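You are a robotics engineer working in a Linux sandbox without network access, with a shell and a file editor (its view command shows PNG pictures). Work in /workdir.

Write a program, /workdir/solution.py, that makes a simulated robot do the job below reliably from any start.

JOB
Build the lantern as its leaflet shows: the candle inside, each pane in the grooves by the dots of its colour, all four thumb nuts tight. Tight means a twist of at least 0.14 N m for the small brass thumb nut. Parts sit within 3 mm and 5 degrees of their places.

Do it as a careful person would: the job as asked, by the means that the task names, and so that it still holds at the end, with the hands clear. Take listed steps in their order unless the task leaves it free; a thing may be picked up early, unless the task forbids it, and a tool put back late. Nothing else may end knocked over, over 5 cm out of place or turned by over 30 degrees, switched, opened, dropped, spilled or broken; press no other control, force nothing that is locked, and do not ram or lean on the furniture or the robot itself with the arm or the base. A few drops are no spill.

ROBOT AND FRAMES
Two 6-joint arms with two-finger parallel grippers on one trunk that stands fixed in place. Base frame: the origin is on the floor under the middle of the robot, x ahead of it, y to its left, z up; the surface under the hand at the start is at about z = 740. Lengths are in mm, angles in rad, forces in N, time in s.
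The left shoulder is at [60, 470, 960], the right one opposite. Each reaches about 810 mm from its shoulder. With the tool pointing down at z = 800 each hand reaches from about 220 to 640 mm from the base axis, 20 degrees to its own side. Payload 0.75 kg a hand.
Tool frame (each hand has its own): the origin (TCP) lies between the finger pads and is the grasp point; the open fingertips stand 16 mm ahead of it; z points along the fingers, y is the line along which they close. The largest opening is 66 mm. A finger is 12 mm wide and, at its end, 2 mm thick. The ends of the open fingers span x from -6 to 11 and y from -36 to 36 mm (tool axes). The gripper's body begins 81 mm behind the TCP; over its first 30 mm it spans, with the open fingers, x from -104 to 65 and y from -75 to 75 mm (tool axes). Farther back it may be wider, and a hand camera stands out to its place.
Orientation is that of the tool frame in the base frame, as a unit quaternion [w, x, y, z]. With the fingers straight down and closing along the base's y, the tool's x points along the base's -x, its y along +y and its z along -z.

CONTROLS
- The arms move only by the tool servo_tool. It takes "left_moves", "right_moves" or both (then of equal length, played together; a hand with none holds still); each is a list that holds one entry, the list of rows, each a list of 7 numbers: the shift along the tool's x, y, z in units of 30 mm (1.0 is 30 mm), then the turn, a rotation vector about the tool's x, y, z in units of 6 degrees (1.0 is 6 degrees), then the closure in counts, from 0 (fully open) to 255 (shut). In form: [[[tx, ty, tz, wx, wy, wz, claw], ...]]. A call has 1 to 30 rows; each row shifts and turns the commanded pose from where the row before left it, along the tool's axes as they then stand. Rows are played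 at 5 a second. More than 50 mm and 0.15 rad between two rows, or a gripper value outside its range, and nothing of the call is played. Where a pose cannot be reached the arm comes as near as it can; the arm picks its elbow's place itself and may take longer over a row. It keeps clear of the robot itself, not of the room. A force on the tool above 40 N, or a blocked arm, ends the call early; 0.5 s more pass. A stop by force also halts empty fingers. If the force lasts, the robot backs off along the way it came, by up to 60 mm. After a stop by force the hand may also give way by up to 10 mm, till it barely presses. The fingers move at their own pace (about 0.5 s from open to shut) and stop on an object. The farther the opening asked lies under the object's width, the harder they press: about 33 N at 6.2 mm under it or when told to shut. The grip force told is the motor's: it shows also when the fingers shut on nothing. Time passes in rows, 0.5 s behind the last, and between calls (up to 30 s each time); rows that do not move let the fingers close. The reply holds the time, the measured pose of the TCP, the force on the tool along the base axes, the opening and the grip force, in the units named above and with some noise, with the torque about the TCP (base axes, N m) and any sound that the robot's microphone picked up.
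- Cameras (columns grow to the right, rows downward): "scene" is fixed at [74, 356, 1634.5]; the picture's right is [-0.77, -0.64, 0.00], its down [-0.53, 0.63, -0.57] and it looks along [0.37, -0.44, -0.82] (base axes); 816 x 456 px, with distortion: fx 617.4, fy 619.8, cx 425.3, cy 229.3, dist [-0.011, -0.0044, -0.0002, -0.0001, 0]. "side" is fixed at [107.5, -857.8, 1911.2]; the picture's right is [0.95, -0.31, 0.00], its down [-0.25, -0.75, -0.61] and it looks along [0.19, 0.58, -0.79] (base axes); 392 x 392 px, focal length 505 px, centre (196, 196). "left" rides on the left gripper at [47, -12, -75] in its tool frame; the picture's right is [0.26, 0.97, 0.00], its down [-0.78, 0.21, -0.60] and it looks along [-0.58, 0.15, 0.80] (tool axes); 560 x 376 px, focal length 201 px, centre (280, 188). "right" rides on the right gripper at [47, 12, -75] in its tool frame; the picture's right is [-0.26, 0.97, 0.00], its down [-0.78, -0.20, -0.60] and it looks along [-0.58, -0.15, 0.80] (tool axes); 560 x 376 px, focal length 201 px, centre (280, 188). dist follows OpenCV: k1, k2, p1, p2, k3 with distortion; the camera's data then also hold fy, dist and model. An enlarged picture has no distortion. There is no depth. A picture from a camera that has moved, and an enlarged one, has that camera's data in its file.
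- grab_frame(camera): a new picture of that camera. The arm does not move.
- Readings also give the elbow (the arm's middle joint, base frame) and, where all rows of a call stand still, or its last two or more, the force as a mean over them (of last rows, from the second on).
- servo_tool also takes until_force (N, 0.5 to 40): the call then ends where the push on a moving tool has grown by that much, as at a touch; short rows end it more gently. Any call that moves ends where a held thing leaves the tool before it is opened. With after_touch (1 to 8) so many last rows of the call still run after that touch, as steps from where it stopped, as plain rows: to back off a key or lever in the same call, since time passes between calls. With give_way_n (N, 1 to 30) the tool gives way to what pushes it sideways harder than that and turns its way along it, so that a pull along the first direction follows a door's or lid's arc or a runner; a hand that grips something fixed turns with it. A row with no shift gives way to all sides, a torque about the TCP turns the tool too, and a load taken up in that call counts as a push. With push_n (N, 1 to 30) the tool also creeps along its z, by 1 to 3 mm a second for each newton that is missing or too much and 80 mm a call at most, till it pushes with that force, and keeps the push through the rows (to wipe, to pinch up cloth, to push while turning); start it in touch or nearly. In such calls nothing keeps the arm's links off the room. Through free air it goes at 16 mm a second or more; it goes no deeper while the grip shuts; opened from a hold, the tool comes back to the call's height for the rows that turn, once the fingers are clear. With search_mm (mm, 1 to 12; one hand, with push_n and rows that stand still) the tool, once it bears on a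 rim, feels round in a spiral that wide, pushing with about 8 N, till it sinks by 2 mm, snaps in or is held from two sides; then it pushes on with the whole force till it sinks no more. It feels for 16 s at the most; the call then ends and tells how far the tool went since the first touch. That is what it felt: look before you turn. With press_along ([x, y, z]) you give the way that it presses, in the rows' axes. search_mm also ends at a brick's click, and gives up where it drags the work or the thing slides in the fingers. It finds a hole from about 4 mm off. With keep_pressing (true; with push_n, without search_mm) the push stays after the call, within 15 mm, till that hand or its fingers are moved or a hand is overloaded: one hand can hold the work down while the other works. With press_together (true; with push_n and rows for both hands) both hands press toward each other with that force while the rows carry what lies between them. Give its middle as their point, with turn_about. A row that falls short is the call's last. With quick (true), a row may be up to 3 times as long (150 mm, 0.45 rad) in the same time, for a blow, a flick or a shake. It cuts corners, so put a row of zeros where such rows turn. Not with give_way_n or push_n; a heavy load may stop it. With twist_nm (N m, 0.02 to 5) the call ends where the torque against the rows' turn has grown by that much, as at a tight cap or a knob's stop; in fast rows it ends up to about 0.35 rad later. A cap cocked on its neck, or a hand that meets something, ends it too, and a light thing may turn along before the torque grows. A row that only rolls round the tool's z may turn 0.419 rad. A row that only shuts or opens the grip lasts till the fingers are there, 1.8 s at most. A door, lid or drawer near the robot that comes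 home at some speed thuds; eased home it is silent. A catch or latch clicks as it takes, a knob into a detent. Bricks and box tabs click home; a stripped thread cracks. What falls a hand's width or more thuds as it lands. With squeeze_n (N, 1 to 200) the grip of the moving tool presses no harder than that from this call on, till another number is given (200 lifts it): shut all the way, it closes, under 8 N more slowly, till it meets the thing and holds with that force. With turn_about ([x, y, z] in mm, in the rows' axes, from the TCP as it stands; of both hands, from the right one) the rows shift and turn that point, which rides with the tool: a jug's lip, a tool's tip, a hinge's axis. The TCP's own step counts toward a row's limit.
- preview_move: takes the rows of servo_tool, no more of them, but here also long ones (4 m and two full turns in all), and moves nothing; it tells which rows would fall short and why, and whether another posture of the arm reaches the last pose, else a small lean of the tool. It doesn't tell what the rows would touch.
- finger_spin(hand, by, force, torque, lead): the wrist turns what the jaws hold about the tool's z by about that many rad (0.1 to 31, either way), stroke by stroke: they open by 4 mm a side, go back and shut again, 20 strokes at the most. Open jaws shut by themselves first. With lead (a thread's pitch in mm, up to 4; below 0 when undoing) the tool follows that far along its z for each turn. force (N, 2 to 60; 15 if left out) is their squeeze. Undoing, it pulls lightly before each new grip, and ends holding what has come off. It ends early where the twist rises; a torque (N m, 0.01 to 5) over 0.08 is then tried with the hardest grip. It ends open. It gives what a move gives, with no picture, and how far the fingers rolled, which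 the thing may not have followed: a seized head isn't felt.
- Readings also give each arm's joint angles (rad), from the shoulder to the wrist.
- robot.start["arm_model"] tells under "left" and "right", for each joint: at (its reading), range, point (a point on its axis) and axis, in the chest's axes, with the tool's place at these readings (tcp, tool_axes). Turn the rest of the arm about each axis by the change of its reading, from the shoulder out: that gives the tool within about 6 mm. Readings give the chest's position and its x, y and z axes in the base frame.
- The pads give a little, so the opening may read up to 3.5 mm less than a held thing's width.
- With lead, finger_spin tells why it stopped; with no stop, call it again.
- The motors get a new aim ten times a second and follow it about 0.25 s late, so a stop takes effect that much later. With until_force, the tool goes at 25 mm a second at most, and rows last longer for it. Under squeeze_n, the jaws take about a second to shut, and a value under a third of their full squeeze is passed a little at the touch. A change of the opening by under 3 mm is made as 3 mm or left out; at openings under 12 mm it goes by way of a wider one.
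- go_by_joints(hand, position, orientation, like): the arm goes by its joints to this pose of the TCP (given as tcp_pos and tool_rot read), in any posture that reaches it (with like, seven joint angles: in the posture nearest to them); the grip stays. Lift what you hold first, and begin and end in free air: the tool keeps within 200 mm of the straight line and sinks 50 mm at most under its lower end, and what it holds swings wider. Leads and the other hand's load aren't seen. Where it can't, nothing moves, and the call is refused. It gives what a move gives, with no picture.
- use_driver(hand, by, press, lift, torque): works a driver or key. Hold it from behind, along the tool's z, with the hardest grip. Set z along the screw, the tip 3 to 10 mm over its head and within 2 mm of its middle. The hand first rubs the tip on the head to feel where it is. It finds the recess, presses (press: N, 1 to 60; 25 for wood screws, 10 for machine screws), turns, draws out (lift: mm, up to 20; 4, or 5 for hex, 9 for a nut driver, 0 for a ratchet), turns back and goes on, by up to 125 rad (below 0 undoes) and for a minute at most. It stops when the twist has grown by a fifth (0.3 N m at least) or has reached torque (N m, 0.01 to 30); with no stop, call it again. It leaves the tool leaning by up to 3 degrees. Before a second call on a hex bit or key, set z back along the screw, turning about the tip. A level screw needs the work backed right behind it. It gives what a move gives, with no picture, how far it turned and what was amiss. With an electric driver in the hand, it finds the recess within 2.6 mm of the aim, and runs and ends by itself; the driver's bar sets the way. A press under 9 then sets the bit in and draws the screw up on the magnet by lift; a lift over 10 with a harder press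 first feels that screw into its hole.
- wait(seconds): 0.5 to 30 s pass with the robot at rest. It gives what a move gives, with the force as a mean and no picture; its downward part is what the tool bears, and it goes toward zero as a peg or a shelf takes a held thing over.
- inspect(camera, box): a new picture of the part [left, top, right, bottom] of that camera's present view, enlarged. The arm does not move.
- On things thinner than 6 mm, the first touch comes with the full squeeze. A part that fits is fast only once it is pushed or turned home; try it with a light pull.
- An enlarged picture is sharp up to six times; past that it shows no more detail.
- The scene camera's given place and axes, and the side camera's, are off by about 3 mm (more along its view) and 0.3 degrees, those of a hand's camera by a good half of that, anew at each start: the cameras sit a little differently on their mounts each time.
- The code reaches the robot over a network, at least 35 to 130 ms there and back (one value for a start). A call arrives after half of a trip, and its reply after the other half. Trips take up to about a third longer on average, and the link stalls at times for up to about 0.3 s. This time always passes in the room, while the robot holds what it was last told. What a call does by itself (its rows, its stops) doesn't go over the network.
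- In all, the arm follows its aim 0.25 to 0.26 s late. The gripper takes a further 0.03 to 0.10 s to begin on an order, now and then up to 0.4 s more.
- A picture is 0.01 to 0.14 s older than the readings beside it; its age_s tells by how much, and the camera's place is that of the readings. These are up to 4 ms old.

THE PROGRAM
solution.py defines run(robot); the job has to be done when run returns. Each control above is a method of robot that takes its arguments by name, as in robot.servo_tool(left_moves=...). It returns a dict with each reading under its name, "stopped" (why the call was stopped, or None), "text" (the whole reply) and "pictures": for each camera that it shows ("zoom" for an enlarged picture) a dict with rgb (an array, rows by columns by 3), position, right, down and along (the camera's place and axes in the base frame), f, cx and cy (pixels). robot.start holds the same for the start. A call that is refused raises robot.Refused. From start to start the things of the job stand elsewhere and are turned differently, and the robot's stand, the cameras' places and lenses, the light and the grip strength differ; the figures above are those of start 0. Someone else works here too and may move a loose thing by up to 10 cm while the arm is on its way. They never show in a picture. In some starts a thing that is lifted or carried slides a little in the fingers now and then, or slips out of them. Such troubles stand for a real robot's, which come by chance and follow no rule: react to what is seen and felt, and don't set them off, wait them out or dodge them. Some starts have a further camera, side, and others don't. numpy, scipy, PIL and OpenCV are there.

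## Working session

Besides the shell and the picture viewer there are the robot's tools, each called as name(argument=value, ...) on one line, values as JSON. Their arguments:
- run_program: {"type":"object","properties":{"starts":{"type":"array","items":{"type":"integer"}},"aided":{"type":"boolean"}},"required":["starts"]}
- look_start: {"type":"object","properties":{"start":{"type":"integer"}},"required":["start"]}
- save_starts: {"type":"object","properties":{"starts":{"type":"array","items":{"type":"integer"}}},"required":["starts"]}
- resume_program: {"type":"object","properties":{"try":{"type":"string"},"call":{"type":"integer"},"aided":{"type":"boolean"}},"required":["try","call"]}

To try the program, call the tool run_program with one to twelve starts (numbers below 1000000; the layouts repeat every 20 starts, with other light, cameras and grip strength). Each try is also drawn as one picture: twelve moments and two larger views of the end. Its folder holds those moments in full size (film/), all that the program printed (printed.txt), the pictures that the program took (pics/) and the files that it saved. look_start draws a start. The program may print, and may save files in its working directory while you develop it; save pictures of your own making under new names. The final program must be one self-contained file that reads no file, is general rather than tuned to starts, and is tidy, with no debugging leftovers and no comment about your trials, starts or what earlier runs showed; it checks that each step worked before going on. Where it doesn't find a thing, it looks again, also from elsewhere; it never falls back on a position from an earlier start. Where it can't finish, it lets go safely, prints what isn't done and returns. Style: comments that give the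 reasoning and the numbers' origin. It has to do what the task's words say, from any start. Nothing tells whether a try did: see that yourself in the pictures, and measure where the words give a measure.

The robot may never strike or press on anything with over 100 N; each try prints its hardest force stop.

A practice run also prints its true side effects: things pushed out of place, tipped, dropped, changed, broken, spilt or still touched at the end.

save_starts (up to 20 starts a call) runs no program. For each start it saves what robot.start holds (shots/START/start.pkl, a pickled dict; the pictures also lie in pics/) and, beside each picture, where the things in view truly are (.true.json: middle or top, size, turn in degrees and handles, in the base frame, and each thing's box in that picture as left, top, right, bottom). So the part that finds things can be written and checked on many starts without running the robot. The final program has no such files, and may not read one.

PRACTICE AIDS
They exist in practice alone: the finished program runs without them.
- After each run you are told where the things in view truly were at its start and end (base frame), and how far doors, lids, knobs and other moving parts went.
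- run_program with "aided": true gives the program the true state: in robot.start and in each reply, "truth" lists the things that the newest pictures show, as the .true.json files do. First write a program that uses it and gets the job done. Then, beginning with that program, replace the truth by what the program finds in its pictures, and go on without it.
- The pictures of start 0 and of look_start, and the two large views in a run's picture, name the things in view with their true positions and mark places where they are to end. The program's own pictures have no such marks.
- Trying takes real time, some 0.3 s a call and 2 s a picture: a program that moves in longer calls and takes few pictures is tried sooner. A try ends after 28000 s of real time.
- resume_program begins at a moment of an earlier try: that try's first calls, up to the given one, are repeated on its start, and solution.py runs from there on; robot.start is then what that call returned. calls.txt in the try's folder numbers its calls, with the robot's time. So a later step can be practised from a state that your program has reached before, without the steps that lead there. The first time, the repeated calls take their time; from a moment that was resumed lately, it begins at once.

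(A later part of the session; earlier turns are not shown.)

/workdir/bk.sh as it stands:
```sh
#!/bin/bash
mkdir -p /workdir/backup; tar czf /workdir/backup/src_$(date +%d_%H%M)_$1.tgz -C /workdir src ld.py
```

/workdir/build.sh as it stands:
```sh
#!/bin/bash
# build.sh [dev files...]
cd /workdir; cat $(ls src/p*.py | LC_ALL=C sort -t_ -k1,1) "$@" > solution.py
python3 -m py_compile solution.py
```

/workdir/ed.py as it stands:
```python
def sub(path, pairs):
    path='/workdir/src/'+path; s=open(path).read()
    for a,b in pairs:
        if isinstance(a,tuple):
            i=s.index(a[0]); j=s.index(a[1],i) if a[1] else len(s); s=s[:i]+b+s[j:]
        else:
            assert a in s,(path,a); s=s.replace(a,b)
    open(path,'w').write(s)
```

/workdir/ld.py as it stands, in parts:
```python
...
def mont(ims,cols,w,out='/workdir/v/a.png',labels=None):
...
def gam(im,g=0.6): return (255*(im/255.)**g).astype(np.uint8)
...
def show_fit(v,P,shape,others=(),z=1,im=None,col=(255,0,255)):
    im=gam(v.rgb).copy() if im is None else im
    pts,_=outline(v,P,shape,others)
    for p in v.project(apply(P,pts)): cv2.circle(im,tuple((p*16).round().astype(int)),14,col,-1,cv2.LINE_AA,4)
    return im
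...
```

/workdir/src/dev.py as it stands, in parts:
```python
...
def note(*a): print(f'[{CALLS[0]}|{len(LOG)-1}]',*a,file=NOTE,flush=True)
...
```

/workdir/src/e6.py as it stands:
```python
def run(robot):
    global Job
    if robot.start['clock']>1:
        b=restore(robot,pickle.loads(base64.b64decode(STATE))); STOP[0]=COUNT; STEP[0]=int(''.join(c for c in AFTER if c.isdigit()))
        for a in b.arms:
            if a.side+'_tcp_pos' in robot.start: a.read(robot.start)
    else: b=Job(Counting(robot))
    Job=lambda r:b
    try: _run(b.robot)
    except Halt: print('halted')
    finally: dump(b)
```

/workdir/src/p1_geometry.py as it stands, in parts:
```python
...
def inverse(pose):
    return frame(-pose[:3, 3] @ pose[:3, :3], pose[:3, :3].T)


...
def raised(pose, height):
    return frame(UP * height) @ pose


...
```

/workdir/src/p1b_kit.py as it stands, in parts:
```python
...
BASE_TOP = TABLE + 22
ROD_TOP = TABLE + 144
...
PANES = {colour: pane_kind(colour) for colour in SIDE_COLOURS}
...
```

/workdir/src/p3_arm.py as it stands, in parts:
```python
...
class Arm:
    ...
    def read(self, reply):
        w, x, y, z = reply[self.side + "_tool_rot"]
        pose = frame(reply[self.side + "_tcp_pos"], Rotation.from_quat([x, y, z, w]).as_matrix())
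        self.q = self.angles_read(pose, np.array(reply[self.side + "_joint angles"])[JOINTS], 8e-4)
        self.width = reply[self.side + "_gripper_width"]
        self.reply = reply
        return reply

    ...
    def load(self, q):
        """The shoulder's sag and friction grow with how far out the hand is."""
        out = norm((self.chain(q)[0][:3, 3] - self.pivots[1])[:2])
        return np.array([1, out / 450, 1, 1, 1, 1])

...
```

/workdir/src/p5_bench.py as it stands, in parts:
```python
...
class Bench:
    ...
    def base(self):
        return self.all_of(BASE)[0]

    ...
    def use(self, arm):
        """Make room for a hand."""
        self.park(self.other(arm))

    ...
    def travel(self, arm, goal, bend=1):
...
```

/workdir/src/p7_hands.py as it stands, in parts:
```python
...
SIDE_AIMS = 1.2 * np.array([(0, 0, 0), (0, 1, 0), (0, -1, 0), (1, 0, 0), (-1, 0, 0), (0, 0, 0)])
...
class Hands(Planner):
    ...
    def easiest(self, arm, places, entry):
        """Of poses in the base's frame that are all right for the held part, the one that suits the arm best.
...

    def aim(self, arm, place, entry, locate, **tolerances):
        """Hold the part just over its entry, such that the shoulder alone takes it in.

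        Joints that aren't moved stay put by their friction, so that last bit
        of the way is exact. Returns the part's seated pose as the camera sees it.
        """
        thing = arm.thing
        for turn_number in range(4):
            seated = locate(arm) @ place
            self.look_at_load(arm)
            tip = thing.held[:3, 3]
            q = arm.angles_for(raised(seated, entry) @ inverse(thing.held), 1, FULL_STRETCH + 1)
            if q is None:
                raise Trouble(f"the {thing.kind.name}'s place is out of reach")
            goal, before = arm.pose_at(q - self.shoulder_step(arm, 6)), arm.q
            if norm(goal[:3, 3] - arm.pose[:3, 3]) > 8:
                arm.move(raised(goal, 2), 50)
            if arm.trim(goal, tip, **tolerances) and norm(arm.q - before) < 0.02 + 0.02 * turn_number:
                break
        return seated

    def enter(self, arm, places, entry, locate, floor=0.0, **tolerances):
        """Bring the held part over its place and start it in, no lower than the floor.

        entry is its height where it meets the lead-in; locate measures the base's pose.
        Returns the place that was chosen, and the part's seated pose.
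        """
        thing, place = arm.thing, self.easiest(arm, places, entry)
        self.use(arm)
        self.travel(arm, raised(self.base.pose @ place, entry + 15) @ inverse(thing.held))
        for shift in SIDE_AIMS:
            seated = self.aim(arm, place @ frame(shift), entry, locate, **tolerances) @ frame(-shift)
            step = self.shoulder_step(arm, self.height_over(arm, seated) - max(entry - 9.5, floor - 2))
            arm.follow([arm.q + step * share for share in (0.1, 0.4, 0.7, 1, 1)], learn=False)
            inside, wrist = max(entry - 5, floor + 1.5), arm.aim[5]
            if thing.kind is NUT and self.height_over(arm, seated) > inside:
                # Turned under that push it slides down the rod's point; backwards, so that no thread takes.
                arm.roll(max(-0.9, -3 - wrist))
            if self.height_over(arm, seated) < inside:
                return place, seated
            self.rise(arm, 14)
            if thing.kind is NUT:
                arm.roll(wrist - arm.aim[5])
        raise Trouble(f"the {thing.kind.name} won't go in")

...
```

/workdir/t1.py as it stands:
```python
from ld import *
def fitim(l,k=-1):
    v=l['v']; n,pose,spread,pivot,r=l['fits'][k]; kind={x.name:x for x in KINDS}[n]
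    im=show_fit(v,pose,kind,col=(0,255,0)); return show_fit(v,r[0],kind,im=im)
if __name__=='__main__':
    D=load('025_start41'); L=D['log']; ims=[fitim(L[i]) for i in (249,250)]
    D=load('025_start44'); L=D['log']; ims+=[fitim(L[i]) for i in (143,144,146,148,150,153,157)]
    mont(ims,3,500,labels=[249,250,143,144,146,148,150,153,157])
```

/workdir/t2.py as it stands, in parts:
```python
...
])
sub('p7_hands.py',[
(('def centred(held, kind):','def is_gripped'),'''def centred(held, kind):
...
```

View /workdir/v/a.png

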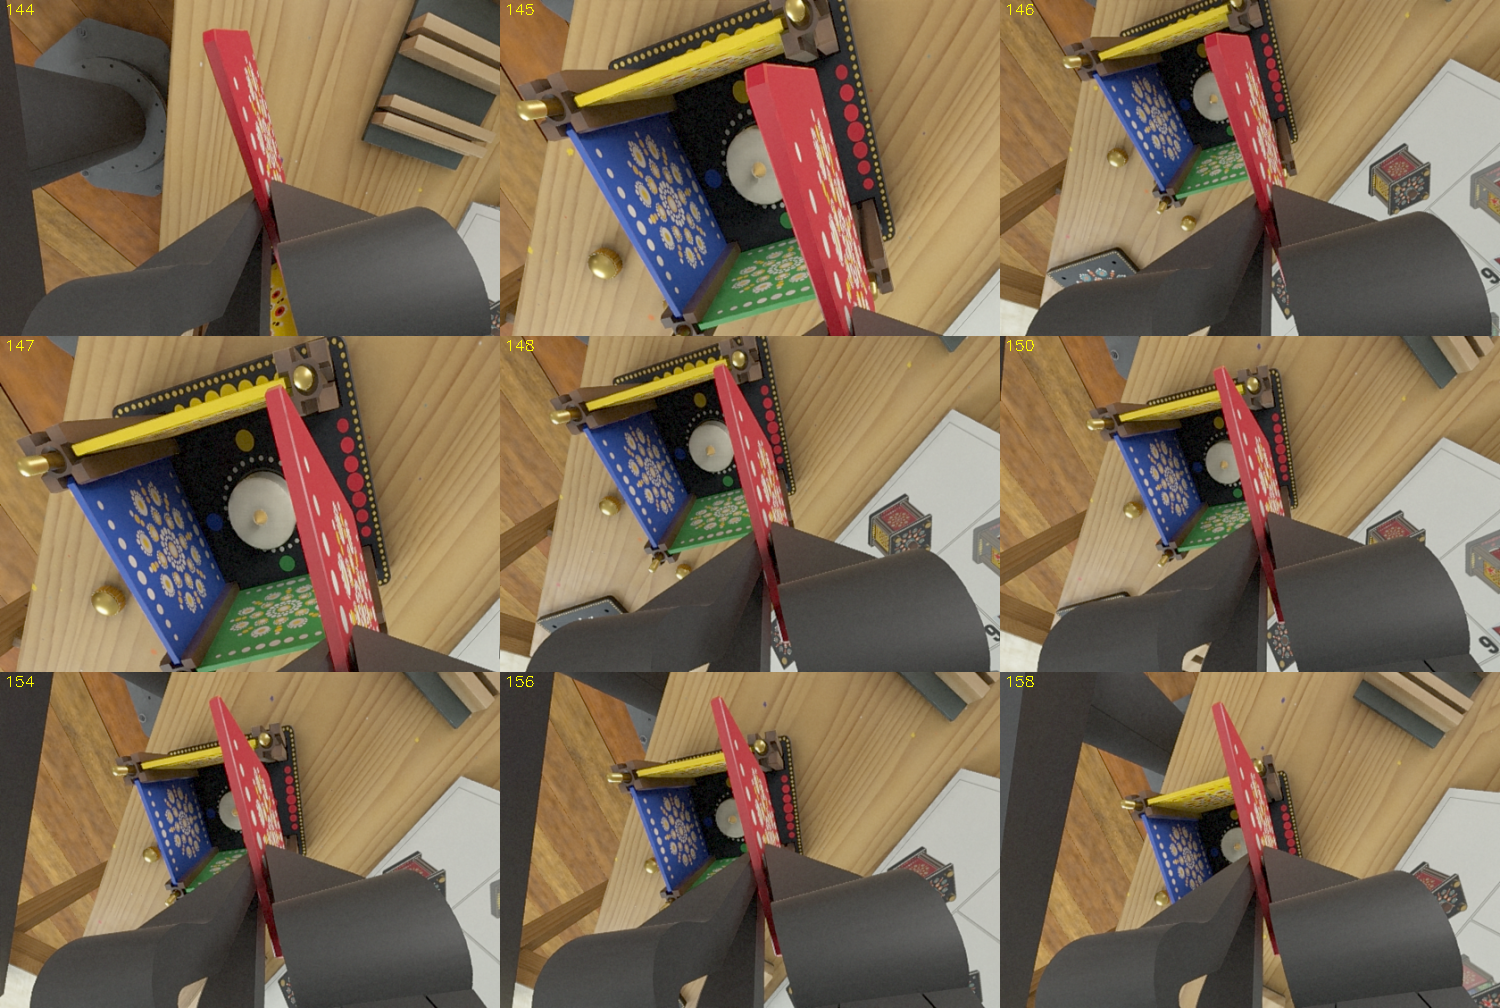

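```bash
cd /workdir && python3 - <<'E'
from t1 import *
D=load('025_start40'); L=D['log']
ids=[144,146,148,150]
ims=[]
for i in ids:
    v=L[i]['v']; f=L[i]['fits'][-1]; P=f[-1][0]; z=2
    im=show_fit(v,P,PANES['red'],z=z,im=cv2.resize(gam(v.rgb),None,fx=z,fy=z,interpolation=cv2.INTER_CUBIC),col=(0,255,255))
    h,w=im.shape[:2]; print(h,w)
    ims.append(im[0:int(h*.85),int(w*.33):int(w*.68)])
mont(ims,4,380,labels=ids)
E
```

```text
752 1120
752 1120
752 1120
752 1120
```

View /workdir/v/a.png

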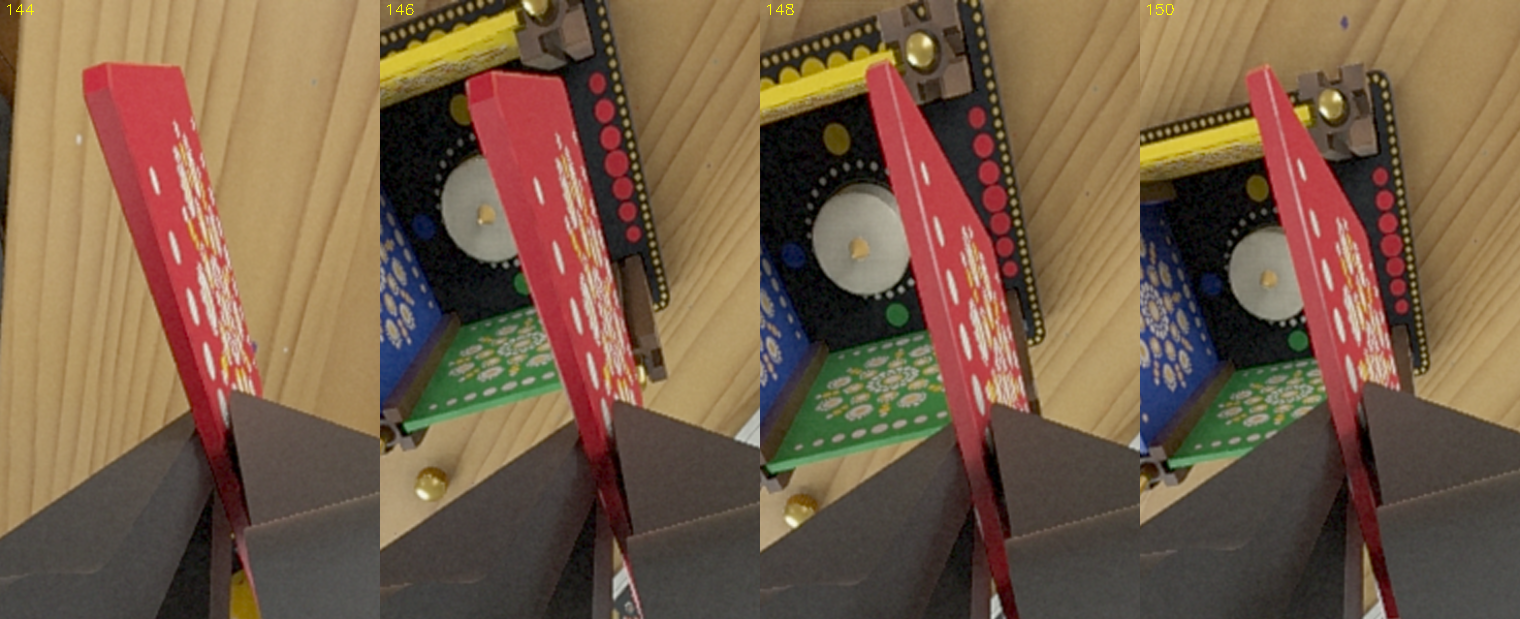

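```bash
cd /workdir && python3 - <<'E'
import re,glob,numpy as np
np.set_printoptions(precision=1,suppress=True,linewidth=200)
R={}
for f in sorted(glob.glob('runs/02[45]_*/note.txt')):
    L=open(f).read().split('\n')
    for i,l in enumerate(L):
        m=re.match(r'\[(\d+)\|\d+\] trim \[(.*?)\] -> \[(.*?)\] (\d+) (\w+)',l)
        if m and 'look_at_load' in L[i-1] and ('look_at_base' in L[i-2] or 'look_at_roof' in L[i-2]):
            c0=int(re.match(r'\[(\d+)',L[i-1]).group(1)); moved=int(m.group(1))-int(m.group(4))-c0
            k=L[i-1].split('look_at_load ')[1].split(' at')[0].split()[-1]
            R.setdefault((k,moved>0),[]).append(np.r_[np.array(m.group(2).split(),float),int(m.group(4)),m.group(5)=='True'])
for k,v in sorted(R.items()):
    v=np.array(v); xy=np.hypot(v[:,0],v[:,1]); print(k,len(v),'xy',np.percentile(xy,[50,90,100]),'z',np.percentile(v[:,2],[0,10,50,90,100]),'calls',v[:,6].mean().round(1),'ok',v[:,7].mean().round(2))
E
sed -n '/def travel/,/def lookout/p' src/p5_bench.py
```

```text
('candle', False) 22 xy [0.9 4.4 5.2] z [-6.6 -5.8 -0.4  0.5  0.7] calls 1.3 ok 1.0
('candle', True) 12 xy [1.3 3.9 4.7] z [-3.  -3.  -2.   0.3  0.7] calls 1.8 ok 1.0
('nut', False) 50 xy [0.9 3.  5.1] z [-7.7 -6.3 -1.1  1.1  1.7] calls 3.5 ok 0.98
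('nut', True) 17 xy [1.5 2.5 3.3] z [-9.8 -5.  -1.3  0.1  1.3] calls 2.9 ok 1.0
('pane', False) 65 xy [1.3 4.1 9.9] z [-7.4 -5.2 -0.4  1.1  1.5] calls 3.6 ok 0.97
('pane', True) 38 xy [1.2 2.3 3.1] z [-12.4  -5.3  -2.7  -0.2   3.5] calls 3.8 ok 0.92
('post', False) 69 xy [0.9 2.1 3.8] z [-8.  -7.4 -0.8  0.8  1.8] calls 1.5 ok 0.99
('post', True) 29 xy [0.9 1.9 3.3] z [-4.2 -3.3 -2.  -0.1  0.7] calls 2.3 ok 1.0
    def travel(self, arm, goal, bend=1):
        if np.sign(arm.q[4]) != bend:
            self.park(arm)
            arm.go_by_joints(arm.angles_for(self.rest_pose(arm, bend), bend))
        path = self.route(arm, goal, bend)
        if path is None:
            raise Trouble(f"the {arm.side} hand has no free way to {goal[:3, 3].round()}")
        arm.follow(path)

    def lookout(self, arm, target, height=1110, heading=0.0, back=40):
```

```bash
cd /workdir && python3 - <<'E'
from ed import sub
sub('p7_hands.py',[
("def aim(self, arm, place, entry, locate, **tolerances):","def aim(self, arm, place, entry, locate, looks=4, **tolerances):"),
("for turn_number in range(4):","for turn_number in range(looks):"),
("""        thing, place = arm.thing, self.easiest(arm, places, entry)
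        self.use(arm)
        self.travel(arm, raised(self.base.pose @ place, entry + 15) @ inverse(thing.held))
        for shift in SIDE_AIMS:
""","""        # A pane first has to pass between the rods, with 3.5 mm to each, so it is lined up over them.
        thing = arm.thing
        top = ROD_TOP - 3 - BASE_TOP if thing.kind in PANES.values() else entry
        place = self.easiest(arm, places, top)
        self.use(arm)
        self.travel(arm, raised(self.base.pose @ place, top + 15) @ inverse(thing.held))
        if top > entry:
            self.aim(arm, place, top, locate, 1, across=1.2, height=2, lean_deg=1.5, yaw_deg=1.5)
        for shift in SIDE_AIMS:
"""),
])
E
./build.sh src/dev.py src/e6.py; (timeout 560 python3 fk.py 0 1 2 3 4 5 6 7 8 9 &  timeout 560 python3 fk.py 10 11 12 13 14 15 16 17 18 19; wait) | grep -v '^A nut'
```

```text
0 ok ferries 3 sim 721 cpu 29 {}
10 ok ferries 7 sim 840 cpu 33 {}
1 ok ferries 3 sim 728 cpu 26 {}
11 ok ferries 4 sim 758 cpu 28 {}
2 ok ferries 5 sim 780 cpu 26 {}
12 ok ferries 4 sim 747 cpu 30 {}
3 ok ferries 5 sim 765 cpu 26 {'yellow pane': (2, 'r', [333.0, -142.0, 855.0]), 'red pane': (2, 'r', [292.0, -88.0, 855.0])}
4 ok ferries 7 sim 835 cpu 27 {}
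13 ok ferries 9 sim 891 cpu 56 {}
5 ok ferries 2 sim 709 cpu 20 {}
14 ok ferries 7 sim 877 cpu 37 {}
6 ok ferries 4 sim 752 cpu 30 {}
7 ok ferries 5 sim 773 cpu 20 {}
15 ok ferries 5 sim 792 cpu 33 {'yellow pane': (2, 'r', [277.0, -1.0, 855.0])}
8 ok ferries 6 sim 784 cpu 19 {}
16 ok ferries 5 sim 742 cpu 22 {}
17 ok ferries 6 sim 798 cpu 26 {}
9 ok ferries 5 sim 792 cpu 48 {}
18 ok ferries 5 sim 765 cpu 27 {}
19 ok ferries 8 sim 838 cpu 40 {}
```

```bash
cd /workdir && ./bk.sh run026
```

```text
(no output)
```

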